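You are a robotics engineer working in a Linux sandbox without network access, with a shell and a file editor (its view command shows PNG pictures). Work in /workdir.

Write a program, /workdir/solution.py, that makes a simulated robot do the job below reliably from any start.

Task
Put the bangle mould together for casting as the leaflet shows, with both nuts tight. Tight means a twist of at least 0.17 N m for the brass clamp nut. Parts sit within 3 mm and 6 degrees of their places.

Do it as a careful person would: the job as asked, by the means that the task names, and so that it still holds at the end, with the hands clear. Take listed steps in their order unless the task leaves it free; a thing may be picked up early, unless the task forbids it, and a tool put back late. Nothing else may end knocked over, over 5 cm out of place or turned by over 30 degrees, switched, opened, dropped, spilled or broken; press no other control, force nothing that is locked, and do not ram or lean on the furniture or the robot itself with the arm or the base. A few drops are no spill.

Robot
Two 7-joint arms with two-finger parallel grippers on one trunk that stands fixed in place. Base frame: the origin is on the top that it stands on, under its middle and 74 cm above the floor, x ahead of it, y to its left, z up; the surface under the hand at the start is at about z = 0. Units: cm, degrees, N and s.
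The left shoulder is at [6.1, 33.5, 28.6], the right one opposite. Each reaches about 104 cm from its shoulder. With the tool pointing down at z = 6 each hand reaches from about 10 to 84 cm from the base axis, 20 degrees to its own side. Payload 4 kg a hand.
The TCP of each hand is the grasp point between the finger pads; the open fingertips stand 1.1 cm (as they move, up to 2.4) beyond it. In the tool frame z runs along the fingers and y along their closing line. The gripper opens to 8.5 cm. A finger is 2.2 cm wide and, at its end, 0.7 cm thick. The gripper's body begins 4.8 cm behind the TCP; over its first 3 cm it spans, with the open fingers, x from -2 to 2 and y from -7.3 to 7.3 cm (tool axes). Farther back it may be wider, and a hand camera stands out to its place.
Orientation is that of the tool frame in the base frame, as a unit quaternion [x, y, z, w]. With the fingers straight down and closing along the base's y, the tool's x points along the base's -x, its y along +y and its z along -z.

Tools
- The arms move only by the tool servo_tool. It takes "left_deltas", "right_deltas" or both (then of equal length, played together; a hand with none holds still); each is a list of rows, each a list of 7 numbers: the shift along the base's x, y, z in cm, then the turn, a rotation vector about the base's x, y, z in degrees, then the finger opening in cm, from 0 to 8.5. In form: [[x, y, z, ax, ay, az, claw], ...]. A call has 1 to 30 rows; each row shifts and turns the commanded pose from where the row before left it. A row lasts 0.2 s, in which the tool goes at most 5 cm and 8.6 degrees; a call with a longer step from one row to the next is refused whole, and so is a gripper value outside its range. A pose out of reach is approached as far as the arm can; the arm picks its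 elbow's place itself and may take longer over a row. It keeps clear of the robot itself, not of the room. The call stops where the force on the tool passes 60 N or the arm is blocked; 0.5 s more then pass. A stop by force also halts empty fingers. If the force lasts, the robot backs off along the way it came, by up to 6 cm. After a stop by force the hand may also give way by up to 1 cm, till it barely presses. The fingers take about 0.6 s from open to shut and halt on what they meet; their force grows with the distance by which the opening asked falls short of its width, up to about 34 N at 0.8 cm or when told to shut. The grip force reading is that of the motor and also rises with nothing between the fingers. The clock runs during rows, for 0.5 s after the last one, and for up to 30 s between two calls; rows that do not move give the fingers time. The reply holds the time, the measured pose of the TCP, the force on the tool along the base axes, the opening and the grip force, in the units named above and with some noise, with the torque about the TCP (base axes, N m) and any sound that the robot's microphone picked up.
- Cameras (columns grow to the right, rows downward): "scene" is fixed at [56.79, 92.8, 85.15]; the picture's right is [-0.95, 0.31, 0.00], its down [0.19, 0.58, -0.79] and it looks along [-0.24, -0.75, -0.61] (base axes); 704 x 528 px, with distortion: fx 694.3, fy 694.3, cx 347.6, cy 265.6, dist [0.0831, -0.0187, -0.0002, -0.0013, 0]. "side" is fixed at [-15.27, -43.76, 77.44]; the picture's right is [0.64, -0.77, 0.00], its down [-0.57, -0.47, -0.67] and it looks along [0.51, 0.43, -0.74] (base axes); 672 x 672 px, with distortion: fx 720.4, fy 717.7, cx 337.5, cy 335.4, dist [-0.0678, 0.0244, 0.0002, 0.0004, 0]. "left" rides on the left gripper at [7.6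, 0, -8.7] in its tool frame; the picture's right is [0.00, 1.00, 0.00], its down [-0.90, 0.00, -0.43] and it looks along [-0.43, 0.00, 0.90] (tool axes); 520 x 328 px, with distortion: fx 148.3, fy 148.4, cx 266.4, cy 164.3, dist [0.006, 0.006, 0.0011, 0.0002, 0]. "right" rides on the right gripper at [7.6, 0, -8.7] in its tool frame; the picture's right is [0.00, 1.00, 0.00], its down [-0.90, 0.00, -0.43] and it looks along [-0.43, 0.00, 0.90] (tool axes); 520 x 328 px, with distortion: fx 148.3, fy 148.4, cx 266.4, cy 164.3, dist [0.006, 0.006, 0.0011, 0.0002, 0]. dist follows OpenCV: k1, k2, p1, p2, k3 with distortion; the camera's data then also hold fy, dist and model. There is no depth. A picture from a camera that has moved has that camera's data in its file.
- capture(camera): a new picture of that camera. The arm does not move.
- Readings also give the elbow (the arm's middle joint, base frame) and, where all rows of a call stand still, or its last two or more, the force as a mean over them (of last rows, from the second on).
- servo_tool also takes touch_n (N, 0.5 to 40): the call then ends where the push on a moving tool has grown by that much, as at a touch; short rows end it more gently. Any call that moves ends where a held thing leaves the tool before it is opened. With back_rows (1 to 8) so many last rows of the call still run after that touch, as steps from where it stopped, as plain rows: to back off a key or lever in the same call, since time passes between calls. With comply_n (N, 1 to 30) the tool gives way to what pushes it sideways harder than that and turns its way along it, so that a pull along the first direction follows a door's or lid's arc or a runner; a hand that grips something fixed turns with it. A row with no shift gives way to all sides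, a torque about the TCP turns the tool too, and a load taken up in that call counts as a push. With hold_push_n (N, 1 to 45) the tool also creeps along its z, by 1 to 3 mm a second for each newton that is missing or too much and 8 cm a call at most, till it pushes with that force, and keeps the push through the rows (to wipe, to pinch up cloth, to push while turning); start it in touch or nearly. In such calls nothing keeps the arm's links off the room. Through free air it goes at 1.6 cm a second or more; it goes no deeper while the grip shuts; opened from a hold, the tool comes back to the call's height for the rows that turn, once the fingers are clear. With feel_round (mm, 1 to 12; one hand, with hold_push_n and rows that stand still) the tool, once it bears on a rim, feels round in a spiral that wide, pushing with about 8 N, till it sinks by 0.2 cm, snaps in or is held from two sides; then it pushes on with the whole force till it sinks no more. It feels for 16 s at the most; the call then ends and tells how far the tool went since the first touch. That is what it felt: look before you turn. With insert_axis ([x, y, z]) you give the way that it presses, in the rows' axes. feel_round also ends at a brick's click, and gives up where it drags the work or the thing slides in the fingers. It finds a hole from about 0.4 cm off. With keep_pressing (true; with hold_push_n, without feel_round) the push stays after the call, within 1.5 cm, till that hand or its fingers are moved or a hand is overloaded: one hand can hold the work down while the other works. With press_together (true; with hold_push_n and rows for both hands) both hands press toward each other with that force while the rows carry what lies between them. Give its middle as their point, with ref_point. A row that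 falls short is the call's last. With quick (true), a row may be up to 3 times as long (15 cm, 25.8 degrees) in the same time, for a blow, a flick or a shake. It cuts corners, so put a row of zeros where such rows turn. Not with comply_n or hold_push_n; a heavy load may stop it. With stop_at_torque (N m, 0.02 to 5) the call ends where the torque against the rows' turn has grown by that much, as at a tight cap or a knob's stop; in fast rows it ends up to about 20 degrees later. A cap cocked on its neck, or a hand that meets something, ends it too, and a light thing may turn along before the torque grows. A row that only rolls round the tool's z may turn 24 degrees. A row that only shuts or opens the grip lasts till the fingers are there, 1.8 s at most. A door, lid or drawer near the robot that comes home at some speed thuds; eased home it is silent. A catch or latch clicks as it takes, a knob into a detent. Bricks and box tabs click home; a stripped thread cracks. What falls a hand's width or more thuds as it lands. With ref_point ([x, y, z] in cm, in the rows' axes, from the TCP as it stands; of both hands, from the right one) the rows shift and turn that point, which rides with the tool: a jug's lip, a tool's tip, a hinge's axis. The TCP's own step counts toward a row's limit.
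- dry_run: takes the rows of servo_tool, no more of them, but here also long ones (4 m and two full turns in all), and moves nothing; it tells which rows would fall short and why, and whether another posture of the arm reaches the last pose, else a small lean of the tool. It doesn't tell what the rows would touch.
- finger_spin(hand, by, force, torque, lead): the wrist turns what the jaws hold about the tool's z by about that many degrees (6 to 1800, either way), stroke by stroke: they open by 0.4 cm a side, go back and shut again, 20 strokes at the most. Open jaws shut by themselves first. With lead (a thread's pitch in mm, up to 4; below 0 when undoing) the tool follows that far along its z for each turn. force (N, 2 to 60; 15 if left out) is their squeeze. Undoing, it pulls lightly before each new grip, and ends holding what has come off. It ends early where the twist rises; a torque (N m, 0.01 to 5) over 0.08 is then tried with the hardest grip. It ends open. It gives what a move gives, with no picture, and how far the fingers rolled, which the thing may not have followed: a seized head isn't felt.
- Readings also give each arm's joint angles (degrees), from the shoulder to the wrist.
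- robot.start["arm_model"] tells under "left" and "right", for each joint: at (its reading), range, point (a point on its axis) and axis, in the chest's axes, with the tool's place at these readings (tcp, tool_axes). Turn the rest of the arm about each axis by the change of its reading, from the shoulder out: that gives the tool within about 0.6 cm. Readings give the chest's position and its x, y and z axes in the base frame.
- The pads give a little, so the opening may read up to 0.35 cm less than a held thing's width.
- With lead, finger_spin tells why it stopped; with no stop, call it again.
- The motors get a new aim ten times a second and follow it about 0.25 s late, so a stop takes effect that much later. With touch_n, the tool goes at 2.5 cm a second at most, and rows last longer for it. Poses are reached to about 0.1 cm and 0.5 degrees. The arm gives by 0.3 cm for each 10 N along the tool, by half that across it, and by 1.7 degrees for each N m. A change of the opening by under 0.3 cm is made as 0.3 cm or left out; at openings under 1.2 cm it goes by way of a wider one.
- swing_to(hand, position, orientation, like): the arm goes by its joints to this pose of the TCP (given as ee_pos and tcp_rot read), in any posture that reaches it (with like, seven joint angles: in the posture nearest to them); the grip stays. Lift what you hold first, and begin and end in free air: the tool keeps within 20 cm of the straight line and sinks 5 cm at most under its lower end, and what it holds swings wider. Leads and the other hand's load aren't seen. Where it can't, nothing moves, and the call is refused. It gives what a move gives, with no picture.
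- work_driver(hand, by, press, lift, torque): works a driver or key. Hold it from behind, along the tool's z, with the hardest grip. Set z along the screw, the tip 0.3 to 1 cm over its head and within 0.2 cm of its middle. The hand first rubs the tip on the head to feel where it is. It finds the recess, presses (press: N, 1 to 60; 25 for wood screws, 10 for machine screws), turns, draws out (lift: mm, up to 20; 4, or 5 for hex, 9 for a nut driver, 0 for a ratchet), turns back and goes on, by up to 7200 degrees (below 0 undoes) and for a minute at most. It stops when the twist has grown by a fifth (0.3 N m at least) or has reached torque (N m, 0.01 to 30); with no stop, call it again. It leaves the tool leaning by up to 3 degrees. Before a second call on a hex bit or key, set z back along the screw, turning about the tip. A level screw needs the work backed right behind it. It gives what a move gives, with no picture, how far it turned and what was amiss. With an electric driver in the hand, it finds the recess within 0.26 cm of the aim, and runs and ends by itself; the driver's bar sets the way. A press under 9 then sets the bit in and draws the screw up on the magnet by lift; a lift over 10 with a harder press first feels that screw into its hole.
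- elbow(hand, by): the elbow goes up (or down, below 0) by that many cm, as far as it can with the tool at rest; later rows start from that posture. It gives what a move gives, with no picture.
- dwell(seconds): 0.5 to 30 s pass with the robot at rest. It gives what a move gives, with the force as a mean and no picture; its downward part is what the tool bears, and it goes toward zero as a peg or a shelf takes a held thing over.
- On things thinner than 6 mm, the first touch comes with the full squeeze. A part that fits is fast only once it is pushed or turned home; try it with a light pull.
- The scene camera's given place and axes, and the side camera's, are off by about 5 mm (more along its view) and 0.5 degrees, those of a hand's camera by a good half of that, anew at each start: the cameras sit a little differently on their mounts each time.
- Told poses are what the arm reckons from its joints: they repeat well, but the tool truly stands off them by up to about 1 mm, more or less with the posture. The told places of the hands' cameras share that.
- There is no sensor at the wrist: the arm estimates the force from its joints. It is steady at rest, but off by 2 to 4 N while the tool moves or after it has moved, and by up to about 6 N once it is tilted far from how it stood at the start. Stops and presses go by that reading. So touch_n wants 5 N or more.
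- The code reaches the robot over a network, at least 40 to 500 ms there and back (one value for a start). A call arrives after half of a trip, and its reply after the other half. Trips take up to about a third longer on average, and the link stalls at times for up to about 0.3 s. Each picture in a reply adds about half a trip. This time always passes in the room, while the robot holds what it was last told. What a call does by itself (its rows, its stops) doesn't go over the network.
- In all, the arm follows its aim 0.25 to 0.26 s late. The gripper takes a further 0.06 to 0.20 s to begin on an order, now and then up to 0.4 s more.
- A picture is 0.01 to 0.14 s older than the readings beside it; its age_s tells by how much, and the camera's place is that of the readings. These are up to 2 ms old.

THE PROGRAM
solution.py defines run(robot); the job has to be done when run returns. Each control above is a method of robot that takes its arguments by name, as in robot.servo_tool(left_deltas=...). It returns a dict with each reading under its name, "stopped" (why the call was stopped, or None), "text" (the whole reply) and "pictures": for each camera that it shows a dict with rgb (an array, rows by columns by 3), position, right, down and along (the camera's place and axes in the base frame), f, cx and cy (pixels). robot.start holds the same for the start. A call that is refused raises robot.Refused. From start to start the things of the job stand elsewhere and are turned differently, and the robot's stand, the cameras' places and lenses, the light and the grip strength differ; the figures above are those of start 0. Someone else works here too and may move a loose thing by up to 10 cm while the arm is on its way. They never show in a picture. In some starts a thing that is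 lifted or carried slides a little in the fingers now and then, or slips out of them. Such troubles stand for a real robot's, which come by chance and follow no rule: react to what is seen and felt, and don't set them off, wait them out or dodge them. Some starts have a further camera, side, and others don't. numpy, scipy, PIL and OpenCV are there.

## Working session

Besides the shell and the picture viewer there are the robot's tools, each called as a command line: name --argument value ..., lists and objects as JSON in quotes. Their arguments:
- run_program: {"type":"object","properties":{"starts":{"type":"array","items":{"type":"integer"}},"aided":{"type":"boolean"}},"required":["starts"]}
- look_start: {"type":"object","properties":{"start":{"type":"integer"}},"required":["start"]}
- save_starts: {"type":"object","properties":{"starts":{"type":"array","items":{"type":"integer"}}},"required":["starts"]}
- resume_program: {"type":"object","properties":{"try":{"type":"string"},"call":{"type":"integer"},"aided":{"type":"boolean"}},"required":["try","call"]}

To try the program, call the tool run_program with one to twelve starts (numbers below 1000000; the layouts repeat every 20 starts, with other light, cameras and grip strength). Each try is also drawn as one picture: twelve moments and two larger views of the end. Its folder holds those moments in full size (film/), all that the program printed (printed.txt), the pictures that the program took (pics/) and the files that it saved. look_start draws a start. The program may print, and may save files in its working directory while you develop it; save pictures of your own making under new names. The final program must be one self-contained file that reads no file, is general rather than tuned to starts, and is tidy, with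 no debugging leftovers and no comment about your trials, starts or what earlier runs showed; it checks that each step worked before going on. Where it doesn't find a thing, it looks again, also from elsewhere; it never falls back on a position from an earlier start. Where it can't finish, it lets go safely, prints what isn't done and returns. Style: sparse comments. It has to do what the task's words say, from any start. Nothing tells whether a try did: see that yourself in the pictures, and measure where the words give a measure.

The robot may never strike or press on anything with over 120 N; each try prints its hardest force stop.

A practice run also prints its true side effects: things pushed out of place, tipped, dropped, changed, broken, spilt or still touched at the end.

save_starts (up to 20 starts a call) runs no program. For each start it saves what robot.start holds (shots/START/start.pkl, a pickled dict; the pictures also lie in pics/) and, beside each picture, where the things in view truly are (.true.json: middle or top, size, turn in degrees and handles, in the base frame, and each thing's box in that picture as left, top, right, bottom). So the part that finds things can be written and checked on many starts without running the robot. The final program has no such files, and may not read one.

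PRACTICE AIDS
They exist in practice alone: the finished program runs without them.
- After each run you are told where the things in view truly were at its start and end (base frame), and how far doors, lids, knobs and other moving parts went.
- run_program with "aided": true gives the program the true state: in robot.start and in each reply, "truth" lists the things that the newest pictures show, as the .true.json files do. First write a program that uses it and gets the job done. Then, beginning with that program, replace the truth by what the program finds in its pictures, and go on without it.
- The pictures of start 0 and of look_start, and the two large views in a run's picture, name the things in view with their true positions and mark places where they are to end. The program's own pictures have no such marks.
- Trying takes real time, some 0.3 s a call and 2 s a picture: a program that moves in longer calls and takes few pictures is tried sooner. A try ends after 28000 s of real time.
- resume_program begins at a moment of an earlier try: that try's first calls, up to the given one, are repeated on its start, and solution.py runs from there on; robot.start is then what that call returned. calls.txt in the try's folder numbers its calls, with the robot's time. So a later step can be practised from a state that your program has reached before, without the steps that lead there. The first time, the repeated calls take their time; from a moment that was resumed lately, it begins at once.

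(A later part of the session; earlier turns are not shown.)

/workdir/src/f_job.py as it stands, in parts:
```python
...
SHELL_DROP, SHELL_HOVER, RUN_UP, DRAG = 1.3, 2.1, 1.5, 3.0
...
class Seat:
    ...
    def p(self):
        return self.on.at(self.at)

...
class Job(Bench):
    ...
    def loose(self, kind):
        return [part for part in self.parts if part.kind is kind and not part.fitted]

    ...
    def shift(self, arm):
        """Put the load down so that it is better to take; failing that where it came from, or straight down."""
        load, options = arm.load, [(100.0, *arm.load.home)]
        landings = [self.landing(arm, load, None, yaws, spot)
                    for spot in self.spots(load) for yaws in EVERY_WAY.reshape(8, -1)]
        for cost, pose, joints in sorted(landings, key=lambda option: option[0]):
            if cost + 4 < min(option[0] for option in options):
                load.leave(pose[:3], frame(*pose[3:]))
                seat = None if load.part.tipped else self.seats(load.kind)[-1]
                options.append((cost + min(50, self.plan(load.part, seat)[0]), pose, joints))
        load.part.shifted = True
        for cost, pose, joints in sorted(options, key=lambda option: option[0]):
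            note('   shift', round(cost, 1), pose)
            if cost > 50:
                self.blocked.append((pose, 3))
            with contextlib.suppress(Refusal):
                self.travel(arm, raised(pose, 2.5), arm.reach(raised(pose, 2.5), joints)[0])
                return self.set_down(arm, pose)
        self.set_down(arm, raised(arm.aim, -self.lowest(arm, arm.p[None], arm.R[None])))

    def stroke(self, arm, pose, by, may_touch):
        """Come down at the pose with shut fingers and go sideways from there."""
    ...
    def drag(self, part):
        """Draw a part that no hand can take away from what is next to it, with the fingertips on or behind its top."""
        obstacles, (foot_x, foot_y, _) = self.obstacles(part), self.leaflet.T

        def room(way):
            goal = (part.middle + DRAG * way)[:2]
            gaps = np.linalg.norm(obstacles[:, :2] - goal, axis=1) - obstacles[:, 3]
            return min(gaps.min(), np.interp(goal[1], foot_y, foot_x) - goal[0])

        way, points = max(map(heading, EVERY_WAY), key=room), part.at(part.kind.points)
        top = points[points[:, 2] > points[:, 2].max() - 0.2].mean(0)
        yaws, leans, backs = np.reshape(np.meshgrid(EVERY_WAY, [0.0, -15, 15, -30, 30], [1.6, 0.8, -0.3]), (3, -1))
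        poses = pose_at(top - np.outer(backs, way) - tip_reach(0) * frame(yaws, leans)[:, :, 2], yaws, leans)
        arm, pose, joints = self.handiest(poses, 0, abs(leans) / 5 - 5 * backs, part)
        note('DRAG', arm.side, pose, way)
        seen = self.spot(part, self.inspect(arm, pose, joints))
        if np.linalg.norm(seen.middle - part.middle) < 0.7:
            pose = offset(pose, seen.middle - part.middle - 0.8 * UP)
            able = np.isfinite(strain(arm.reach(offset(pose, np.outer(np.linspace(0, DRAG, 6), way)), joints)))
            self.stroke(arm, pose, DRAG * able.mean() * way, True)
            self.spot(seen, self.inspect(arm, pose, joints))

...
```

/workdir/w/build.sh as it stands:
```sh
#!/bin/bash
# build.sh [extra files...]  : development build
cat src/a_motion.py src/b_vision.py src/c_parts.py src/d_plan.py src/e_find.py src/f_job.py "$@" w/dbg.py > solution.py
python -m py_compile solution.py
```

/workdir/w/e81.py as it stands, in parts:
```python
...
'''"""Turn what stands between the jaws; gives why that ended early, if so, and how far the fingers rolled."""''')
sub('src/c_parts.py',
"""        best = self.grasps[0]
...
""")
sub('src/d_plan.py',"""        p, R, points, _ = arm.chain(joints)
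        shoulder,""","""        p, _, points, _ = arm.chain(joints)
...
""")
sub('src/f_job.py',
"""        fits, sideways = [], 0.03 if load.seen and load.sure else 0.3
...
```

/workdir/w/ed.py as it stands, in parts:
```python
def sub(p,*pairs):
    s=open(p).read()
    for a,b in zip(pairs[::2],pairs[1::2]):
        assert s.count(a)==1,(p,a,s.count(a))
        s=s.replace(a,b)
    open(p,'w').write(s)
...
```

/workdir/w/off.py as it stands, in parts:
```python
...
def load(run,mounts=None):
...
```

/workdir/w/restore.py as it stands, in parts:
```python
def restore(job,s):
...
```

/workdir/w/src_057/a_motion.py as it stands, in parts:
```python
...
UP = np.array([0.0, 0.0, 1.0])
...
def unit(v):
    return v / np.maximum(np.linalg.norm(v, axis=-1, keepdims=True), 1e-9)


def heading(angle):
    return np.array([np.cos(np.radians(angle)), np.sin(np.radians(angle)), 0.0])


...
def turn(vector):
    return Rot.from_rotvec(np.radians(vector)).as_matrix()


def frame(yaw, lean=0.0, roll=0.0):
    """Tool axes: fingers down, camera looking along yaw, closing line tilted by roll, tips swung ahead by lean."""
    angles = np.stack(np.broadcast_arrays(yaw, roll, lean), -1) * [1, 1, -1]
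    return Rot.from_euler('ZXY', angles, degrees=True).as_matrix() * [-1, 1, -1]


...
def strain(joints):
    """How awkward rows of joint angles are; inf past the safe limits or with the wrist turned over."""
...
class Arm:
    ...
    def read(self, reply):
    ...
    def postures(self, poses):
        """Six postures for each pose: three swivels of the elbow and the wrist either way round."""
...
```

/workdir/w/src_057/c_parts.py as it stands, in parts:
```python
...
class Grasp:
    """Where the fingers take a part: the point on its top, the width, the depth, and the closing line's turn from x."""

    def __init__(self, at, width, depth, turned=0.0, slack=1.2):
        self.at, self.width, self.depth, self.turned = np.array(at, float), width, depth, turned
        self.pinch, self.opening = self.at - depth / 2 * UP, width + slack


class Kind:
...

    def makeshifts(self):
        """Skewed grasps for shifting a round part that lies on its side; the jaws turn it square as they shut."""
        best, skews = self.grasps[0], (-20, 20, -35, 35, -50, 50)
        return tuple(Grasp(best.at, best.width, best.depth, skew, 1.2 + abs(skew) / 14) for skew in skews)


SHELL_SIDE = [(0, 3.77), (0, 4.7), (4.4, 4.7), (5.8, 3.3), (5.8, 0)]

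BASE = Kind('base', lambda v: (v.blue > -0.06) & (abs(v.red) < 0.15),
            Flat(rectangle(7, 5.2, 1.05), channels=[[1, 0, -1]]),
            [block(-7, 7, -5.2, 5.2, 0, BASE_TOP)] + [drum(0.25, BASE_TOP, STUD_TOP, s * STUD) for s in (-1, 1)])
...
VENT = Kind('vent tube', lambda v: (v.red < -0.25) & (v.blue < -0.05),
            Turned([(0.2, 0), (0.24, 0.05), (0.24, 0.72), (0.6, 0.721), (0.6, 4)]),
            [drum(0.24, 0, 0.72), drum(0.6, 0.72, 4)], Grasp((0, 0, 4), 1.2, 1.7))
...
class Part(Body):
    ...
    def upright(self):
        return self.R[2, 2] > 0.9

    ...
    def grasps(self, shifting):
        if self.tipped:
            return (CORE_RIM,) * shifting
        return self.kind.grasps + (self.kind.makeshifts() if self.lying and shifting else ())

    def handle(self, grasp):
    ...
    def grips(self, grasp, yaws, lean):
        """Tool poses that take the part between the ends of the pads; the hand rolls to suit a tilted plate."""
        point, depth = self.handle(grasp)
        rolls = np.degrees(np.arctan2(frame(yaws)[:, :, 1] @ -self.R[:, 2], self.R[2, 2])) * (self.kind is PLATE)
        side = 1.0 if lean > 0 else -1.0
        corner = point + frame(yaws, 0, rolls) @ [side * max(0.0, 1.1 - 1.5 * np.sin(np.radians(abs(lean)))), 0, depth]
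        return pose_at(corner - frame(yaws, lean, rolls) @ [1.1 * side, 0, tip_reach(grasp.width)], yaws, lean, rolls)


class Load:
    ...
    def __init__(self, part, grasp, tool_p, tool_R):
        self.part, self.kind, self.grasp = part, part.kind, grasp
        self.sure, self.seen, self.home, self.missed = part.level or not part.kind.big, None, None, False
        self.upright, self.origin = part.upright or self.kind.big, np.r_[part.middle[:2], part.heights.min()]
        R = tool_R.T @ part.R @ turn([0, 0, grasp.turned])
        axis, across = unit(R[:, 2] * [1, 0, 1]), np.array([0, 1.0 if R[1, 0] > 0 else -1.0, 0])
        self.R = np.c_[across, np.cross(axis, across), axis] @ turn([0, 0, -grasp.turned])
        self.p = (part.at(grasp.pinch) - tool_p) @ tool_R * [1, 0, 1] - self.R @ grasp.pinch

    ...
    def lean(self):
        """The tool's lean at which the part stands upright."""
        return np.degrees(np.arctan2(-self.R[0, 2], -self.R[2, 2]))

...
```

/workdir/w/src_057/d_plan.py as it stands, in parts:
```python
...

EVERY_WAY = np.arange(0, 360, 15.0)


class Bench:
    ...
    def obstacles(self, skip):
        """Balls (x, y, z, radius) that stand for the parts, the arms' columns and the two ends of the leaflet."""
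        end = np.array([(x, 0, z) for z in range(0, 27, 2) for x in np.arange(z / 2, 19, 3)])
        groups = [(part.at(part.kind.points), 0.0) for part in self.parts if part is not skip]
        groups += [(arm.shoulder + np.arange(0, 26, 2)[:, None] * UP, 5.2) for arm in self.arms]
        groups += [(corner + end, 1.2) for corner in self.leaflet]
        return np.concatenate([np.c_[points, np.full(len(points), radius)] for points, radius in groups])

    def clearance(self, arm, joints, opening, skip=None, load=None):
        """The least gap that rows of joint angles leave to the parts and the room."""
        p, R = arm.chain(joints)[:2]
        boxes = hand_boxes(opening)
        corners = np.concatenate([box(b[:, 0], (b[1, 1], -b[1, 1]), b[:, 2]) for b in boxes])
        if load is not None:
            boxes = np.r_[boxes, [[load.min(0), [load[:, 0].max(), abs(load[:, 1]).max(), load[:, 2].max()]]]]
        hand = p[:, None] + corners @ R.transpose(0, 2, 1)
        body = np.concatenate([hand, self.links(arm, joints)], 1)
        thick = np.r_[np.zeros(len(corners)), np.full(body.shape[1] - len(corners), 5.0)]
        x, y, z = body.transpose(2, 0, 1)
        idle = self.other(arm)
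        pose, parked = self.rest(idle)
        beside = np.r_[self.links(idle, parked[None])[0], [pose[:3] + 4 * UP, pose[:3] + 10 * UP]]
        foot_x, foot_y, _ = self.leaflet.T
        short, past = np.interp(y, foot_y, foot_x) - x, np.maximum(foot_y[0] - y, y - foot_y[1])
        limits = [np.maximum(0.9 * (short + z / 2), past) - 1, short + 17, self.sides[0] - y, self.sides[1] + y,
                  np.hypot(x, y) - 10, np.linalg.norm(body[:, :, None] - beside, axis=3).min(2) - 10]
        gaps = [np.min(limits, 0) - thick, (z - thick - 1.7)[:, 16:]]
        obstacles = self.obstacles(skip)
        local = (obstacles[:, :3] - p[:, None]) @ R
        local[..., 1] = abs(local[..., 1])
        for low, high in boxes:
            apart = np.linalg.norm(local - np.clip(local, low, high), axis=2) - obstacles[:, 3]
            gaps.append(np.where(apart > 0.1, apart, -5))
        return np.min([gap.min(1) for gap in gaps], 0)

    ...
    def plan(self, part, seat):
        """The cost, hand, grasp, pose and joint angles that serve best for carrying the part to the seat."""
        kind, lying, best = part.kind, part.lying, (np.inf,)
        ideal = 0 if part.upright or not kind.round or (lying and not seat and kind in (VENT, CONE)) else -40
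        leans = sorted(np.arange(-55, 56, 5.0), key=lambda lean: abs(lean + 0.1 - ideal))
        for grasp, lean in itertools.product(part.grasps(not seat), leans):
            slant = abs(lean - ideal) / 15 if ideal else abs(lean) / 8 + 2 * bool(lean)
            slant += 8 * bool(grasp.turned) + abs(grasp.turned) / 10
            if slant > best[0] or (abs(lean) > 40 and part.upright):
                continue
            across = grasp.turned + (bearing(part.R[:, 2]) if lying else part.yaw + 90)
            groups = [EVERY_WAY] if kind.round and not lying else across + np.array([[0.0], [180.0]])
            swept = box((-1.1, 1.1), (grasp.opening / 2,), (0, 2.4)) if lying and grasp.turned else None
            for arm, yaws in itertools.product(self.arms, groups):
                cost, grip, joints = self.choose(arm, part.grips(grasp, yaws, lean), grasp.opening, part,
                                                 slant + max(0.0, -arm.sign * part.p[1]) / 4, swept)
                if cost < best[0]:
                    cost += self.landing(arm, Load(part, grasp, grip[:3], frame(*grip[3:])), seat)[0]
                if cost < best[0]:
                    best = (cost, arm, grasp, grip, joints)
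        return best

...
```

```bash
cd /workdir; python - <<'E'
import glob,pickle,numpy as np,re
LAY=pickle.load(open('w/layouts.pkl','rb'))
out=[]
for f in sorted(glob.glob('runs/05[2457]_start*/debug.txt')):
    n=int(f.split('start')[1].split('/')[0])
    l=[l for l in open(f) if l.startswith('room')]
    if not l: continue
    a=np.array(l[0].split('[')[1].split(']')[0].split(),float).reshape(2,3)
    L=[t for t in LAY[n%20] if t['name']=='leaflet'][0];h=lambda a:np.array([np.cos(np.radians(a)),np.sin(np.radians(a)),0])
    c=np.array(L['centre'])*[1,1,0]-9.65*h(L['yaw']+90)
    out.append((a-c)@h(L['yaw']+90))
out=np.array(out);print(out.mean(0),out.std(0),out.min(0),out.max(0),out.mean(1).std());print(L)
E
python - <<'E'
exec(open('/workdir/w/ed.py').read())
import os;os.chdir('/workdir')
sub('src/c_parts.py',
'''    """Where the fingers take a part: the point on its top, the width, the depth, and the closing line's turn from x."""

    def __init__(self, at, width, depth, turned=0.0, slack=1.2):
        self.at, self.width, self.depth, self.turned = np.array(at, float), width, depth, turned
        self.pinch, self.opening = self.at - depth / 2 * UP, width + slack
''','''    """Where the fingers take a part: the point on its top, the width, the depth, and the closing line's turn from x."""

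    def __init__(self, at, width, depth, turned=0.0, slack=1.2, aside=0.0):
        self.at, self.width, self.depth, self.turned = np.array(at, float), width, depth, turned
        self.pinch, self.opening = self.at - depth / 2 * UP, width + slack
        self.aside, self.endwise = aside, turned == 90
''',
'''    def makeshifts(self):
        """Skewed grasps for shifting''','''    def skewed(self):
        """Grasps for shifting''',
'''1.2 + abs(skew) / 14) for skew in skews)
''','''1.2 + abs(skew) / 14) for skew in skews)

    def endwise(self):
        """Grasps by both ends, also with the edges of the pads alone, for one that has rolled against something."""
        length = self.shape.height
        return tuple(Grasp(length * UP, length, length, 90, 2.0, aside) for aside in (0, 0.8, -0.8))
''',
'''        return self.kind.grasps + (self.kind.makeshifts() if self.lying and shifting else ())
''','''        if self.lying and shifting:
            return self.kind.grasps + self.kind.skewed() + self.kind.endwise() * bool(abs(self.R[2, 2]) < 0.3)
        return self.kind.grasps
''',
'''        corner = point + frame(yaws, 0, rolls) @ [side * max(0.0, 1.1 - 1.5 * np.sin(np.radians(abs(lean)))), 0, depth]
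''','''        beyond = side * max(0.0, 1.1 - 1.5 * np.sin(np.radians(abs(lean)))) + grasp.aside * (not lean)
        corner = point + frame(yaws, 0, rolls) @ [beyond, 0, depth]
''',
'''        self.R = np.c_[across,''','''        if grasp.endwise:
            axis, across = unit(R[:, 2] * [0, 1, 0]), UP
        self.R = np.c_[across,''',
'''        """The tool's lean at which the part stands upright."""
        return np.degrees(''','''        """The tool's lean at which the part stands upright; one held by its ends counts as lying across the tool."""
        return 90.0 if self.grasp.endwise else np.degrees(''')
sub('src/d_plan.py',
'''        limits = [np.maximum(0.9 * (short + z / 2), past) - 1, short + 17,''','''        berth = np.where(np.arange(len(thick)) < FINGER_CORNERS, -0.3, 1.0)
        limits = [np.maximum(0.9 * (short + z / 2), past) - berth, short + 17,''',
'''(z - thick - 1.7)[:, 16:]]''','''(z - thick - 1.7)[:, FINGER_CORNERS:]]''',
'''EVERY_WAY = np.arange(0, 360, 15.0)
''','''EVERY_WAY = np.arange(0, 360, 15.0)
FINGER_CORNERS = 16
''',
'''slant += 8 * bool(grasp.turned) + abs(grasp.turned) / 10''','''slant += 8 * bool(grasp.turned) + min(abs(grasp.turned) / 10, 5)''')
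E
python w/final.py w/tmp.py; python w/grab.py 059_start249 339
```

```text
[-0.11416375  0.04118317] [0.27298992 0.28084295] [-0.67473698 -0.44625414] [0.48003107 0.76543812] 0.23490542819806828
{'name': 'leaflet', 'centre': [55.7, 15.7, 13.3], 'size': [42.0, 19.3, 26.5], 'yaw': -92.0, 'tilt': 0, 'foot_top_z': [0.0, 26.5], 'box': [131, 140, 337, 272]}
1786 lines; longest [(120, 497), (120, 451), (119, 1584), (119, 1458), (119, 1246), (118, 1565), (118, 621), (118, 376), (118, 145), (117, 1679), (117, 1089), (117, 1007), (117, 644), (116, 1414)]
unused def run
unused arg outline eye
stopped 340 Done('end')
```

```bash
cd /workdir; cp w/res.py w/res249.py; cat >> w/res249.py <<'E'
_new0 = Job.__init__
def _new1(self, robot):
    _new0(self, robot)
    for a in self.arms:
        a.read(robot.start); a.aim, a.entry, a.load, a.claw = a.pose, None, None, 8.5
    self.parts = [p for p in self.parts if p.kind is not VENT]
Job.__init__ = _new1
E
w/build.sh w/res249.py
```

```text
(no output)
```

resume_program --try "058_start249" --call 365

```text
start 249: the program ran to its end; ended at 1918 s after 270 calls; force stops 0; side effects: none; picture: runs/060_start249/film.png
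truly, at the start (base frame, cm): mould base plate middle [27.0, 14.7, 2.5], turned 172.0 degrees; mould core middle [18.6, 34.9, 3.2], turned -94.0 degrees; pink half shell middle [29.1, 39.4, 1.5], turned -94.0 degrees; pink half shell middle [28.4, 29.0, 1.5], turned 86.0 degrees; blue mould plate middle [29.0, -7.8, 1.6], turned -88.0 degrees; orange pouring cone middle [19.7, -4.1, 2.6], turned 79.0 degrees; green vent tube middle [28.5, -23.1, 2.0], turned 49.0 degrees; brass clamp nut middle [18.6, -24.1, 1.3], turned 34.0 degrees; brass clamp nut middle [18.9, -17.0, 1.8], turned -121.0 degrees; leaflet middle [49.6, 16.8, 13.3], turned -93.0 degrees; grey felt tray middle [24.8, 34.5, 0.6], turned -94.0 degrees; black felt tray middle [25.0, -7.9, 0.9], turned -88.0 degrees
truly, at the end (base frame, cm): mould base plate middle [27.1, 14.7, 2.5], turned 173.0 degrees; mould core middle [27.1, 14.7, 3.9], turned -119.0 degrees; pink half shell middle [24.2, 15.1, 2.2], turned 173.0 degrees; pink half shell middle [30.0, 14.2, 2.2], turned -7.0 degrees; blue mould plate middle [27.1, 14.7, 4.3], turned -7.0 degrees; orange pouring cone middle [18.4, -4.6, 2.6], turned 82.0 degrees; green vent tube middle [38.4, 2.4, 0.6], turned -180.0 degrees; brass clamp nut middle [22.2, 15.3, 5.3], turned -16.0 degrees; brass clamp nut middle [31.9, 14.0, 5.3], turned -177.0 degrees; grey felt tray middle [24.8, 34.5, 0.6], turned -94.0 degrees; leaflet middle [49.6, 16.9, 13.3], turned -93.0 degrees; black felt tray middle [23.8, -8.2, 0.9], turned -85.0 degrees
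Stopped, as no hand can take the vent tube where it is. Not done: fit a vent tube, fit a pouring cone, look the mould over.
```

```bash
cd /workdir; grep -v "capture\|route" runs/060_start249/debug.txt | cut -c1-235 | sed -n 1,100p; grep "TROUBLE\|PICK\|DRAG" runs/060_start249/debug.txt | cut -c1-150
```

```text
  #1 1051.9 swing_to l {'position': [26.0, 4.0, 22.0]} [25.99, 3.96, 21.97] F [2.2, 0.9, 1.3] T [-0.2, 0.27, 0.09] w 8.46 0.0 J [53, 12, -3, 110, 1, 58, -56]
  #3 1054.0 swing_to l {'position': [26.0, 19.0, 22.0]} [25.96, 18.99, 22.06] F [-2.0, -0.2, 0.9] T [0.05, -0.35, -0.02] w 8.46 0.0 J [39, -2, 4, 126, 0, 56, -35]
  #5 1056.8 swing_to l {'position': [28.0, 34.0, 25.0]} [27.99, 34.04, 24.99] F [-0.5, -0.8, 2.5] T [0.17, -0.2, 0.02] w 8.46 0.1 J [-2, -8, 1, 125, 0, 63, 3]
  #7 1060.8 swing_to r {'position': [26.0, -4.0, 22.0]} [25.97, -3.95, 21.96] F [1.1, 0.3, 1.6] T [-0.07, 0.09, 0.13] w 3.39 0.1 J [52, 12, -4, 110, 1, 58, -56]
  #9 1062.8 swing_to r {'position': [26.0, -19.0, 22.0]} [25.99, -19.01, 22.02] F [0.0, 1.4, 2.2] T [-0.19, 0.04, -0.02] w 3.39 0.1 J [38, -2, 4, 126, 0, 56, -35]
  #11 1065.7 swing_to r {'position': [28.0, -34.0, 25.0]} [28.0, -34.06, 24.99] F [2.1, -0.9, 1.4] T [0.09, 0.47, 0.07] w 3.39 0.0 J [-2, -8, 1, 125, 0, 63, 3]
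   track plate [ 0.08 -0.11  0.  ] 0.43 m0.81 s0.69
   locate vent tube [38.34  2.11  0.63] t90 y92.3 r0.73 m0.71 c0.85; [38.35  2.49  0.65] t90 y-89.4 r0.53 m0.55 c0.77;
   spigot 13 0
   locate pouring cone [19.7  -4.22  2.84] t0 y0.0 r0.72 m0.67 c0.88; [19.69 -4.22  2.82] t0 y0.0 r0.72 m0.67 c0.89;
DRAG right [37.46  2.52  3.54  0.   15.    0.  ] [-1.  0.  0.]
  #13 1099.7 swing_to r {'position': [37.46021220716059, 11.523763244559202, 19.0]} [37.45, 11.58, 18.98] F [2.4, 0.9, 2.1] T [-0.12, 0.36, 0.07] w 3.39 0.1 J [61, 33, -2, 86, 18, 56, 108]
  #14 1101.1 servo_tool r  [37.46, 11.48, 10.87] F [2.4, 1.8, 3.6] T [-0.22, 0.37, 0.19] w 8.5 0.0 J [61, 39, -1, 92, 20, 44, 104]
  #16 1103.7 servo_tool r  [37.42, -6.46, 10.87] F [-0.5, 0.2, 1.7] T [-0.03, -0.03, 0.02] w 8.5 0.0 J [49, 25, 1, 121, 25, 26, 110]
  #18 1105.4 servo_tool r  [37.46, 2.55, 10.87] F [1.9, 0.5, 2.9] T [0.05, 0.2, 0.19] w 8.5 0.0 J [57, 32, 0, 107, 22, 35, 106]
   locate vent tube [38.37  2.18  0.6 ] t90 y93.5 r0.80 m0.68 c0.88; [38.37  2.18  0.6 ] t90 y93.8 r0.72 m0.68 c0.89;
   spigot 27.99898994335471 -3.9989899433547125
  #20 1111.7 servo_tool r  [37.48, 2.53, 10.89] F [1.8, 0.7, 2.8] T [0.02, 0.2, 0.17] w 0.0 20.7 J [56, 31, 0, 107, 22, 35, 106]
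  #21 1112.7 servo_tool r  [37.5, 2.65, 10.89] F [0.7, 0.4, 2.0] T [-0.03, 0.26, 0.05] w 0.0 20.5 J [57, 32, 0, 107, 22, 35, 106]
  #22 1119.0 servo_tool r {'touch_n': 7} [37.48, 2.62, 3.45] F [-0.2, 1.5, 2.9] T [-0.11, 0.07, 0.04] w 0.0 20.2 J [59, 40, 4, 110, 26, 23, 100] stopped in row 28 (right hand): the force on the tool changed by as much as was asked; the
  #23 1124.0 servo_tool r  [34.5, 2.6, 3.5] F [2.1, 1.3, 2.9] T [-0.13, 0.25, 0.18] w 0.0 19.6 J [63, 39, 5, 113, 26, 22, 96]
  #24 1126.1 servo_tool r  [35.45, 2.56, 9.54] F [0.3, 0.0, 1.8] T [0.02, 0.25, 0.03] w 0.0 20.5 J [59, 32, 0, 110, 24, 32, 102]
  #25 1127.8 swing_to r {'position': [37.490393012799245, 11.59690657668255, 10.881120600196823]} [37.46, 11.59, 10.78] F [0.3, 0.7, 2.2] T [-0.16, 0.12, 0.12] w 0.0 20.0 J [61, 39, -2, 92, 21, 44, 103]
  #27 1130.4 servo_tool r  [37.46, -6.39, 10.88] F [0.8, 0.9, 1.7] T [-0.05, 0.26, 0.07] w 8.5 0.1 J [49, 25, 0, 121, 25, 27, 110]
  #29 1132.2 servo_tool r  [37.47, 2.57, 10.89] F [0.8, 1.5, 3.6] T [-0.01, 0.35, 0.02] w 8.5 0.0 J [56, 32, 0, 107, 22, 35, 106]
   locate vent tube [38.39  2.19  0.5 ] t90 y93.5 r0.85 m0.73 c0.88; [38.39  2.19  0.51] t90 y93.7 r0.77 m0.72 c0.91;
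   spigot 29.999999285954647 -3.9999992859546465
TROUBLE no hand can take the vent tube where it is
DRAG right [37.51  2.61  3.51  0.   15.    0.  ] [-1.  0.  0.]
  #31 1157.3 swing_to r {'position': [37.508638662250924, 11.60603699676361, 10.881120600196823]} [37.49, 11.62, 10.87] F [0.8, 0.8, 3.1] T [0.01, 0.17, 0.15] w 8.5 0.1 J [61, 39, -2, 91, 21, 45, 103]
  #33 1159.8 servo_tool r  [37.48, -6.43, 10.86] F [0.5, 0.2, 2.4] T [0.07, 0.21, 0.2] w 8.5 0.0 J [48, 25, -1, 121, 26, 27, 109]
  #35 1161.6 servo_tool r  [37.43, 2.61, 10.85] F [0.2, 0.4, 2.6] T [-0.07, 0.05, 0.12] w 8.5 0.0 J [56, 32, -1, 107, 23, 35, 105]
   locate vent tube [38.39  2.2   0.52] t90 y93.7 r0.81 m0.68 c0.89; [38.39  2.2   0.53] t90 y93.6 r0.72 m0.67 c0.89;
   spigot 33.99997847468998 -3.999978474689985
  #37 1167.9 servo_tool r  [37.46, 2.58, 10.88] F [-0.1, 0.4, 2.8] T [-0.06, 0.05, 0.04] w 0.0 18.3 J [56, 32, -1, 107, 23, 35, 105]
  #38 1168.9 servo_tool r  [37.46, 2.58, 10.88] F [0.2, 0.2, 3.0] T [-0.04, 0.09, 0.04] w 0.0 18.9 J [56, 32, -1, 107, 23, 35, 105]
  #39 1175.2 servo_tool r {'touch_n': 7} [37.54, 2.65, 3.46] F [0.8, 0.4, 2.8] T [-0.02, 0.3, 0.12] w 0.0 18.6 J [59, 40, 4, 110, 26, 24, 100] stopped in row 29 (right hand): the force on the tool changed by as much as was asked; the c
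  #40 1180.2 servo_tool r  [34.56, 2.62, 3.42] F [1.7, 1.8, 2.8] T [-0.18, 0.3, -0.16] w 0.0 18.9 J [63, 39, 5, 113, 26, 22, 96]
  #41 1182.4 servo_tool r  [35.54, 2.62, 9.53] F [2.2, 0.4, 3.2] T [-0.02, 0.39, 0.05] w 0.0 19.0 J [59, 32, 0, 110, 24, 32, 101]
  #42 1184.2 swing_to r {'position': [37.506326256650304, 11.617258219950408, 10.881120600196823]} [37.48, 11.65, 10.85] F [1.7, -0.1, 2.1] T [-0.05, 0.33, 0.14] w 0.0 18.9 J [61, 39, -1, 91, 20, 45, 104]
  #44 1186.8 servo_tool r  [37.47, -6.36, 10.88] F [0.3, 2.0, 1.6] T [-0.19, 0.14, 0.12] w 8.5 0.0 J [49, 25, 1, 121, 25, 26, 110]
  #46 1188.5 servo_tool r  [37.46, 2.6, 10.86] F [1.0, 0.4, 3.2] T [-0.07, 0.24, 0.11] w 8.46 0.1 J [56, 32, -1, 107, 24, 35, 105]
   locate vent tube [38.37  2.21  0.53] t90 y93.2 r0.80 m0.68 c0.89; [38.38  2.22  0.52] t90 y92.5 r0.73 m0.68 c0.90;
   spigot 31.999835040636082 -3.9998350406360825
TROUBLE no hand can take the vent tube where it is
DRAG right [37.49  2.62  3.51  0.   15.    0.  ] [-1.  0.  0.]
  #48 1213.8 swing_to r {'position': [37.4914523349265, 11.622418039285854, 10.881120600196823]} [37.46, 11.61, 10.86] F [0.5, 0.4, 0.4] T [0.09, 0.09, 0.04] w 8.46 0.1 J [61, 39, -2, 91, 21, 44, 103]
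  #50 1216.4 servo_tool r  [37.49, -6.42, 10.92] F [1.2, 0.6, 2.6] T [-0.11, 0.23, 0.14] w 8.5 0.1 J [48, 25, 0, 121, 26, 27, 110]
  #52 1218.2 servo_tool r  [37.41, 2.61, 10.87] F [0.0, 0.1, 3.1] T [0.04, 0.1, 0.06] w 8.46 0.0 J [56, 32, 0, 107, 23, 35, 106]
   locate vent tube [38.35  2.21  0.57] t90 y93.0 r0.83 m0.69 c0.91; [38.34  2.21  0.58] t90 y93.1 r0.74 m0.68 c0.92;
   spigot 29.999983802905454 -3.9999838029054535
  #54 1224.0 servo_tool r  [37.44, 2.63, 10.9] F [1.5, 0.8, 3.7] T [-0.11, 0.41, 0.12] w 0.0 20.0 J [56, 32, 0, 107, 23, 35, 106]
  #55 1225.0 servo_tool r  [37.44, 2.62, 10.9] F [1.5, 0.8, 3.7] T [-0.1, 0.39, 0.12] w 0.0 20.1 J [56, 32, 0, 107, 23, 35, 106]
  #56 1231.3 servo_tool r {'touch_n': 7} [37.46, 2.62, 3.46] F [0.1, 0.6, 3.5] T [-0.07, 0.11, 0.14] w 0.0 20.1 J [59, 40, 3, 110, 27, 24, 99] stopped in row 29 (right hand): the force on the tool changed by as much as was asked; the c
  #57 1236.3 servo_tool r  [34.53, 2.69, 3.44] F [0.5, -0.8, 2.1] T [0.19, 0.17, 0.14] w 0.0 20.3 J [63, 39, 4, 113, 28, 22, 95]
  #58 1238.5 servo_tool r  [35.46, 2.65, 9.45] F [2.4, 1.6, 1.7] T [-0.18, 0.38, -0.03] w 0.0 20.4 J [58, 32, -1, 110, 25, 32, 100]
  #59 1240.2 swing_to r {'position': [37.466270807142934, 11.626167553097536, 10.881120600196823]} [37.44, 11.61, 10.8] F [0.8, 1.4, 2.9] T [-0.12, 0.23, 0.12] w 0.0 20.4 J [61, 39, -2, 91, 21, 44, 103]
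  #61 1242.8 servo_tool r  [37.43, -6.41, 10.86] F [2.0, 2.2, 2.5] T [-0.15, 0.32, -0.02] w 8.5 0.1 J [49, 25, 1, 121, 25, 26, 110]
  #63 1244.5 servo_tool r  [37.45, 2.67, 10.8] F [0.7, 1.8, 1.8] T [-0.13, 0.15, 0.21] w 8.5 0.0 J [56, 32, -1, 107, 24, 35, 105]
   locate vent tube [38.41  2.23  0.51] t90 y92.3 r0.77 m0.64 c0.90; [38.41  2.22  0.52] t90 y92.8 r0.70 m0.65 c0.90;
   spigot 33.999655731233375 -3.9996557312333723
TROUBLE no hand can take the vent tube where it is
DRAG right [37.54  2.64  3.51  0.   15.    0.  ] [-1.  0.  0.]
  #65 1265.5 swing_to r {'position': [37.537916830045894, 11.643482437956987, 10.881120600196823]} [37.53, 11.72, 10.87] F [1.3, 1.6, 1.4] T [-0.2, 0.23, 0.21] w 8.5 0.2 J [61, 39, -2, 91, 21, 44, 104]
  #67 1268.1 servo_tool r  [37.53, -6.37, 10.91] F [1.0, 1.1, 2.3] T [-0.15, 0.34, 0.11] w 8.5 0.1 J [49, 25, 1, 121, 25, 26, 110]
  #69 1269.9 servo_tool r  [37.48, 2.64, 10.87] F [1.4, 0.2, 2.8] T [0.01, 0.26, 0.1] w 8.5 0.0 J [56, 32, -2, 107, 24, 35, 105]
   locate vent tube [38.39  2.23  0.52] t90 y92.8 r0.84 m0.71 c0.90; [38.38  2.23  0.53] t90 y92.8 r0.75 m0.69 c0.91;
   spigot 31.999845438568265 -3.9998454385682645
  #71 1274.8 servo_tool r  [37.5, 2.61, 10.88] F [1.1, 0.1, 2.5] T [0.01, 0.19, 0.12] w 0.0 19.4 J [55, 32, -2, 107, 24, 35, 105]
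  #72 1275.8 servo_tool r  [37.5, 2.61, 10.88] F [1.0, 0.1, 2.6] T [0.01, 0.19, 0.11] w 0.0 18.8 J [55, 32, -2, 107, 24, 35, 105]
  #73 1282.1 servo_tool r {'touch_n': 7} [37.5, 2.68, 3.47] F [2.4, 0.7, 2.7] T [-0.05, 0.65, 0.03] w 0.0 19.0 J [59, 40, 4, 110, 26, 23, 100] stopped in row 29 (right hand): the force on the tool changed by as much as was asked; the c
  #74 1287.1 servo_tool r  [34.58, 2.67, 3.42] F [0.9, 1.9, 2.5] T [-0.15, 0.21, -0.02] w 0.0 19.0 J [64, 39, 5, 113, 27, 22, 96]
  #75 1289.3 servo_tool r  [35.52, 2.63, 9.48] F [2.2, 0.8, 0.7] T [-0.15, 0.24, 0.08] w 0.0 18.7 J [59, 32, 0, 110, 25, 32, 101]
  #76 1291.2 swing_to r {'position': [37.511491463220295, 11.641285977085127, 10.881120600196823]} [37.49, 11.68, 10.82] F [1.8, 2.2, 2.7] T [-0.25, 0.27, 0.08] w 0.0 19.0 J [61, 39, -1, 91, 21, 44, 104]
  #78 1293.7 servo_tool r  [37.52, -6.37, 10.96] F [1.6, -0.6, 3.4] T [-0.03, 0.43, 0.2] w 8.46 0.1 J [49, 25, 1, 121, 25, 26, 110]
  #80 1295.5 servo_tool r  [37.48, 2.66, 10.82] F [0.3, 0.2, 3.0] T [0.11, 0.13, 0.17] w 8.46 0.1 J [56, 32, -2, 107, 24, 35, 105]
   locate vent tube [38.4   2.22  0.52] t90 y93.0 r0.80 m0.67 c0.90; [38.39  2.23  0.53] t90 y93.1 r0.72 m0.66 c0.92;
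   spigot 28.999974656363488 -3.9999746563634875
TROUBLE no hand can take the vent tube where it is
DRAG right [37.51  2.64  3.51  0.   15.    0.  ] [-1.  0.  0.]
  #82 1322.2 swing_to r {'position': [37.51431741552553, 11.63827856590381, 10.881120600196823]} [37.52, 11.66, 10.85] F [2.3, 0.1, 2.3] T [-0.1, 0.38, 0.08] w 8.46 0.0 J [61, 39, -2, 91, 21, 44, 103]
  #84 1324.8 servo_tool r  [37.51, -6.34, 10.88] F [-0.5, -0.7, 1.6] T [0.27, 0.06, -0.05] w 8.46 0.2 J [49, 25, 1, 121, 25, 26, 110]
  #86 1326.6 servo_tool r  [37.46, 2.62, 10.88] F [0.1, -0.4, 3.3] T [0.11, 0.1, 0.02] w 8.46 0.1 J [56, 32, -2, 107, 24, 35, 105]
   locate vent tube [38.36  2.22  0.55] t90 y92.1 r0.82 m0.69 c0.90; [38.35  2.23  0.55] t90 y92.3 r0.75 m0.70 c0.90;
   spigot 28.99955402324834 -3.999554023248341
  #88 1332.0 servo_tool r  [37.47, 2.61, 10.9] F [0.1, -0.3, 3.3] T [0.1, 0.11, 0.02] w 0.0 18.9 J [56, 32, -2, 107, 24, 35, 105]
  #89 1332.9 servo_tool r  [37.47, 2.61, 10.9] F [0.1, -0.5, 3.5] T [0.11, 0.09, 0.04] w 0.0 19.2 J [56, 32, -2, 107, 24, 35, 105]
  #90 1339.3 servo_tool r {'touch_n': 7} [37.42, 2.71, 3.45] F [0.2, 0.8, 2.0] T [-0.07, 0.21, 0.25] w 0.0 18.7 J [59, 40, 4, 110, 26, 23, 100] stopped in row 29 (right hand): the force on the tool changed by as much as was asked; the 
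  #91 1344.3 servo_tool r  [34.48, 2.71, 3.43] F [2.6, -0.8, 0.6] T [0.31, 0.37, 0.09] w 0.0 19.5 J [64, 39, 5, 113, 27, 22, 96]
  #92 1346.5 servo_tool r  [35.41, 2.74, 9.46] F [0.1, 0.5, 3.7] T [0.08, 0.2, -0.02] w 0.0 18.9 J [59, 32, 0, 110, 24, 32, 101]
  #93 1348.3 swing_to r {'position': [37.47484644770603, 11.639801614194056, 10.881120600196823]} [37.46, 11.62, 10.88] F [0.5, 1.5, 6.2] T [-0.02, 0.28, 0.24] w 0.0 19.0 J [62, 39, -1, 92, 21, 44, 104]
  #95 1350.9 servo_tool r  [37.46, -6.37, 10.88] F [-0.5, 1.2, 2.5] T [-0.01, 0.07, 0.02] w 8.5 0.0 J [49, 25, 1, 121, 25, 26, 110]
  #97 1352.7 servo_tool r  [37.44, 2.7, 10.81] F [2.1, 0.1, 2.4] T [0.04, 0.43, 0.08] w 8.5 0.1 J [56, 32, -2, 107, 24, 35, 104]
   locate vent tube [38.4   2.22  0.51] t90 y92.6 r0.81 m0.67 c0.91; [38.4   2.23  0.5 ] t90 y92.7 r0.73 m0.68 c0.91;
   spigot 34.99985405254877 -3.9998540525487662
TROUBLE no hand can take the vent tube where it is
DRAG right [37.52  2.64  3.51  0.   15.    0.  ] [-1.  0.  0.]
  #99 1379.6 swing_to r {'position': [37.51967726354726, 11.638436266867435, 10.881120600196823]} [37.51, 11.64, 10.85] F [1.7, -0.7, 1.9] T [0.27, 0.35, 0.12] w 8.5 0.0 J [61, 39, -2, 91, 21, 44, 103]
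  #101 1382.1 servo_tool r  [37.5, -6.41, 10.89] F [0.3, 1.1, 1.8] T [-0.13, 0.21, 0.03] w 8.5 0.0 J [49, 25, 1, 121, 26, 26, 110]
  #103 1383.9 servo_tool r  [37.48, 2.68, 10.9] F [0.5, -0.6, 2.6] T [0.19, 0.1, 0.18] w 8.5 0.1 J [56, 32, 0, 107, 23, 35, 105]
DRAG right [37.46  2.52  3.54  0.   15.    0.  ] [-1.  0.  0.]
TROUBLE no hand can take the vent tube where it is
DRAG right [37.51  2.61  3.51  0.   15.    0.  ] [-1.  0.  0.]
TROUBLE no hand can take the vent tube where it is
DRAG right [37.49  2.62  3.51  0.   15.    0.  ] [-1.  0.  0.]
TROUBLE no hand can take the vent tube where it is
DRAG right [37.54  2.64  3.51  0.   15.    0.  ] [-1.  0.  0.]
TROUBLE no hand can take the vent tube where it is
DRAG right [37.51  2.64  3.51  0.   15.    0.  ] [-1.  0.  0.]
TROUBLE no hand can take the vent tube where it is
DRAG right [37.52  2.64  3.51  0.   15.    0.  ] [-1.  0.  0.]
TROUBLE no hand can take the vent tube where it is
DRAG right [37.52  2.64  3.51  0.   15.    0.  ] [-1.  0.  0.]
TROUBLE no hand can take the vent tube where it is
DRAG right [37.57  2.68  3.51  0.   15.    0.  ] [-1.  0.  0.]
TROUBLE no hand can take the vent tube where it is
DRAG right [37.55  2.67  3.51  0.   15.    0.  ] [-1.  0.  0.]
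TROUBLE no hand can take the vent tube where it is
DRAG right [37.54  2.64  3.51  0.   15.    0.  ] [-1.  0.  0.]
TROUBLE no hand can take the vent tube where it is
DRAG right [37.55  2.67  3.51  0.   15.    0.  ] [-1.  0.  0.]
TROUBLE no hand can take the vent tube where it is
DRAG right [37.56  2.7   3.51  0.   15.    0.  ] [-1.  0.  0.]
TROUBLE no hand can take the vent tube where it is
DRAG right [37.52  2.68  3.51  0.   15.    0.  ] [-1.  0.  0.]
TROUBLE no hand can take the vent tube where it is
DRAG right [37.58  2.69  3.51  0.   15.    0.  ] [-1.  0.  0.]
TROUBLE no hand can take the vent tube where it is
DRAG right [37.57  2.71  3.51  0.   15.    0.  ] [-1.  0.  0.]
TROUBLE no hand can take the vent tube where it is
```

```bash
cd /workdir; python - <<'E'
exec(open('/workdir/w/ed.py').read())
sub('src/c_parts.py','grasp.aside * (not lean)','grasp.aside * (abs(lean) <= 15)')
sub('src/f_job.py','''            self.stroke(arm, pose, DRAG * able.mean() * way, True)
''','''            self.blocked.append((pose, 3))
            self.stroke(arm, pose, DRAG * able.mean() * way, True)
''')
E
cat > w/t21.py <<'E'
exec(open('w/off.py').read());exec(open('w/restore.py').read())
S=pickle.load(open('w/st/059_start249_339.pkl','rb'))
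def note(*a): pass
job=Job(types.SimpleNamespace(start=S['start']));restore(job,S)
vent=job.loose(VENT)[0]
for y in (2.2,-2,8,15,22,30):
  for off in (0.0,0.3,-0.3):
    x=np.interp(y,job.leaflet[:,1],job.leaflet[:,0])-0.5+off
    R=turn(90*heading(93.5+90+180*(y>10)));vent.R=R;vent.p=np.array([x,y,.6])-R@(2*UP)
    t=time.time();b=job.plan(vent,None)
    print(y,off,round(b[0],1),*( (b[1].side,b[2].turned,b[2].aside,b[3]) if len(b)>1 else ()),round(time.time()-t,1))
E
python w/t21.py
```

```text
2.2 0.0 inf 14.6
2.2 0.3 inf 11.4
2.2 -0.3 inf 15.6
-2 0.0 18.7 right 90 0.8 [ 37.26   -2.053   2.514 363.5     5.     -0.   ] 14.7
-2 0.3 19.3 right 90 0.8 [ 37.56   -2.053   2.514 363.5     5.     -0.   ] 14.6
-2 -0.3 18.5 right 90 0.8 [ 36.96   -2.053   2.514 363.5     5.     -0.   ] 15.3
8 0.0 21.8 right 90 0.8 [ 37.86    7.947   2.514 363.5     5.     -0.   ] 15.9
8 0.3 inf 15.9
8 -0.3 21.0 right 90 0.8 [ 37.56    7.947   2.514 363.5     5.     -0.   ] 16.4
15 0.0 22.5 left 90 0.8 [38.28  14.947  2.527  3.5    5.     0.   ] 12.5
15 0.3 inf 13.9
15 -0.3 21.7 left 90 0.8 [37.98  14.947  2.527  3.5    5.     0.   ] 16.9
22 0.0 22.9 left 90 0.8 [38.7   21.947  2.527  3.5    5.     0.   ] 14.7
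22 0.3 inf 15.9
22 -0.3 22.1 left 90 0.8 [38.4   21.947  2.527  3.5    5.     0.   ] 15.6
30 0.0 24.7 left 90 0.8 [39.18  29.947  2.527  3.5    5.     0.   ] 14.0
30 0.3 inf 14.8
30 -0.3 23.9 left 90 0.8 [38.88  29.947  2.527  3.5    5.     0.   ] 13.9
```

```bash
cd /workdir; cat > w/t22.py <<'E'
exec(open('w/off.py').read());exec(open('w/restore.py').read())
S=pickle.load(open('w/st/059_start249_339.pkl','rb'))
def note(*a): pass
src=open('src/d_plan.py').read().replace("        return np.min([gap.min(1) for gap in gaps], 0)","        self.dbg=[(l-thick).min(1) for l in limits],[g.min(1) for g in gaps[1:]],(limits[0]-thick).argmin(1)\n        return np.min([gap.min(1) for gap in gaps], 0)")
exec(src);exec(open('src/f_job.py').read())
job=Job(types.SimpleNamespace(start=S['start']));restore(job,S)
vent=job.loose(VENT)[0]
for y,arm in ((2.2,job.arms[1]),(8,job.arms[1]),(22,job.arms[0])):
    x=np.interp(y,job.leaflet[:,1],job.leaflet[:,0])-0.5
    R=turn(90*heading(93.5+90));vent.R=R;vent.p=np.array([x,y,.6])-R@(2*UP)
    g=VENT.endwise()[1]
    for lean in (0,5,10,15):
        P=vent.grips(g,np.array([3.5]),lean);J=arm.postures(P)[:1];c=job.clearance(arm,J,g.opening,vent)
        print(y,lean,P[0,:3],J[0].round(),strain(J).round(1),c.round(2),np.ravel(job.dbg[0]).round(1),np.ravel(job.dbg[1]).round(1),job.dbg[2])
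E
python w/t22.py
```

```text
2.2 0 [37.583  2.151  2.427] [ 48.  44.   0. 101.  -0.  35. 136.] [0.3] [-5.] [-0.7 11.9 55.7 18.7 12.8 18.3] [ 2.6  0.1 -5.  -5.   0.5  9.  -5. ] [43]
2.2 5 [37.512  2.147  2.514] [ 50.  42.   0. 105.   7.  30. 127.] [0.3] [-5.] [ 0.1 12.8 55.7 18.8 12.1 17.8] [ 2.5  0.2 -5.  -5.   0.9  8.2  0.5] [19]
2.2 10 [37.433  2.142  2.583] [ 53.  41.   0. 109.  18.  25. 114.] [0.4] [-5.] [ 0.3 13.6 55.7 19.  10.7 17.5] [ 2.4  0.2 -5.   0.3  1.3  7.2  1.4] [3]
2.2 15 [37.346  2.137  2.634] [ 56.  41.   0. 112.  34.  21.  96.] [0.8] [-5.] [ 0.3 14.5 55.8 19.3  9.3 17.5] [ 2.3  0.2 -5.   0.6  1.7  6.1  2.3] [3]
8 0 [37.931  7.951  2.427] [ 52.  48.   0.  91.  -0.  42. 132.] [0.2] [-0.65] [-0.7 11.9 49.9 20.2 11.5 12.9] [2.6 2.8 2.7 2.7 2.5 5.5 4.4] [43]
8 5 [37.86   7.947  2.514] [ 54.  46.   0.  95.   7.  36. 124.] [0.2] [0.13] [ 0.1 12.8 49.9 20.2 10.7 12.2] [2.5 2.9 2.8 2.3 2.  5.3 4. ] [19]
8 10 [37.781  7.942  2.583] [ 57.  45.   0.  98.  15.  31. 114.] [0.3] [0.3] [ 0.3 13.6 49.9 20.4  9.2 11.8] [2.4 2.9 2.8 1.8 1.6 5.  3.5] [3]
8 15 [37.694  7.937  2.634] [ 59.  44.   0. 102.  27.  28. 101.] [0.4] [0.33] [ 0.3 14.5 50.  20.6  7.8 11.7] [2.3 2.9 2.8 1.3 1.1 4.3 2.8] [3]
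22 0 [38.771 21.951  2.427] [ 18.  35.   0. 126.   0.  19. 158.] [1.2] [-0.65] [-0.7 11.9 30.5 60.8 19.5 41.1] [2.6 3.2 3.2 3.6 4.  6.1 4.5] [43]
22 5 [38.7   21.947  2.514] [ 20.  34.   0. 130.  10.  12. 146.] [1.3] [0.13] [ 0.1 12.8 30.8 60.7 19.1 41. ] [2.5 3.2 3.2 3.4 3.7 5.3 4. ] [19]
22 10 [38.621 21.942  2.583] [ 22.  33.   0. 135.  55.   5. 100.] [3.2] [0.3] [ 0.3 13.6 31.1 60.7 18.6 40.9] [2.4 3.2 3.2 3.2 3.2 4.6 3.5] [3]
22 15 [38.534 21.937  2.634] [  25.   33.    0.  139.  -50.   -9. -158.] [3.6] [0.33] [ 0.3 14.5 31.6 60.6 18.1 40.6] [2.3 3.3 3.2 2.9 2.7 3.6 2.7] [3]
```

```bash
cd /workdir; python - <<'E'
exec(open('/workdir/w/ed.py').read())
sub('src/d_plan.py','FINGER_CORNERS, -0.3, 1.0)','FINGER_CORNERS, -0.7, 1.0)','np.arange(z / 2, 19, 3)','np.arange(max(z / 2, 2.5), 19, 3)')
E
sed -i 's/for off in (0.0,0.3,-0.3)/for off in (0.0,0.5)/' w/t21.py; python w/t21.py; w/build.sh w/res249.py
```

```text
2.2 0.0 20.1 right 90 0.8 [ 37.433   2.142   2.583 363.5    10.     -0.   ] 17.5
2.2 0.5 21.7 right 90 0.8 [ 37.846   2.137   2.634 363.5    15.     -0.   ] 16.4
-2 0.0 17.3 right 90 0.8 [ 37.181  -2.058   2.583 363.5    10.     -0.   ] 16.8
-2 0.5 18.4 right 90 0.8 [ 37.681  -2.058   2.583 363.5    10.     -0.   ] 15.1
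8 0.0 21.4 right 90 0.8 [ 37.694   7.937   2.634 363.5    15.     -0.   ] 18.7
8 0.5 22.8 right 90 0.8 [ 38.194   7.937   2.634 363.5    15.     -0.   ] 17.5
15 0.0 22.5 left 90 0.8 [38.28  14.947  2.527  3.5    5.     0.   ] 15.0
15 0.5 25.1 left 90 0.8 [38.614 14.937  2.647  3.5   15.     0.   ] 14.2
22 0.0 22.9 left 90 0.8 [38.7   21.947  2.527  3.5    5.     0.   ] 15.9
22 0.5 25.9 left 90 0.8 [39.034 21.937  2.647  3.5   15.     0.   ] 11.7
30 0.0 24.6 left 90 0.8 [39.014 29.937  2.647  3.5   15.     0.   ] 11.4
30 0.5 25.9 left 90 0.8 [39.514 29.937  2.647  3.5   15.     0.   ] 15.6
```

resume_program --try "058_start249" --call 365

```text
start 249: the program ran to its end; ended at 1330 s after 124 calls; force stops 0; side effects: none; picture: runs/061_start249/film.png
truly, at the start (base frame, cm): mould base plate middle [27.0, 14.7, 2.5], turned 172.0 degrees; mould core middle [18.6, 34.9, 3.2], turned -94.0 degrees; pink half shell middle [29.1, 39.4, 1.5], turned -94.0 degrees; pink half shell middle [28.4, 29.0, 1.5], turned 86.0 degrees; blue mould plate middle [29.0, -7.8, 1.6], turned -88.0 degrees; orange pouring cone middle [19.7, -4.1, 2.6], turned 79.0 degrees; green vent tube middle [28.5, -23.1, 2.0], turned 49.0 degrees; brass clamp nut middle [18.6, -24.1, 1.3], turned 34.0 degrees; brass clamp nut middle [18.9, -17.0, 1.8], turned -121.0 degrees; leaflet middle [49.6, 16.8, 13.3], turned -93.0 degrees; grey felt tray middle [24.8, 34.5, 0.6], turned -94.0 degrees; black felt tray middle [25.0, -7.9, 0.9], turned -88.0 degrees
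truly, at the end (base frame, cm): mould base plate middle [27.1, 14.7, 2.5], turned 173.0 degrees; mould core middle [27.1, 14.7, 3.9], turned -119.0 degrees; pink half shell middle [24.2, 15.1, 2.2], turned 173.0 degrees; pink half shell middle [30.0, 14.2, 2.2], turned -7.0 degrees; blue mould plate middle [27.1, 14.7, 4.3], turned -7.0 degrees; orange pouring cone middle [27.6, 18.1, 5.3], turned -116.0 degrees; green vent tube middle [26.7, 11.3, 5.2], turned -98.0 degrees; brass clamp nut middle [22.2, 15.3, 5.3], turned -16.0 degrees; brass clamp nut middle [31.9, 14.0, 5.3], turned -177.0 degrees; grey felt tray middle [24.8, 34.5, 0.6], turned -94.0 degrees; leaflet middle [49.6, 16.9, 13.3], turned -93.0 degrees; black felt tray middle [25.0, -7.9, 0.9], turned -88.0 degrees
The mould is put together and both nuts are tight.
```

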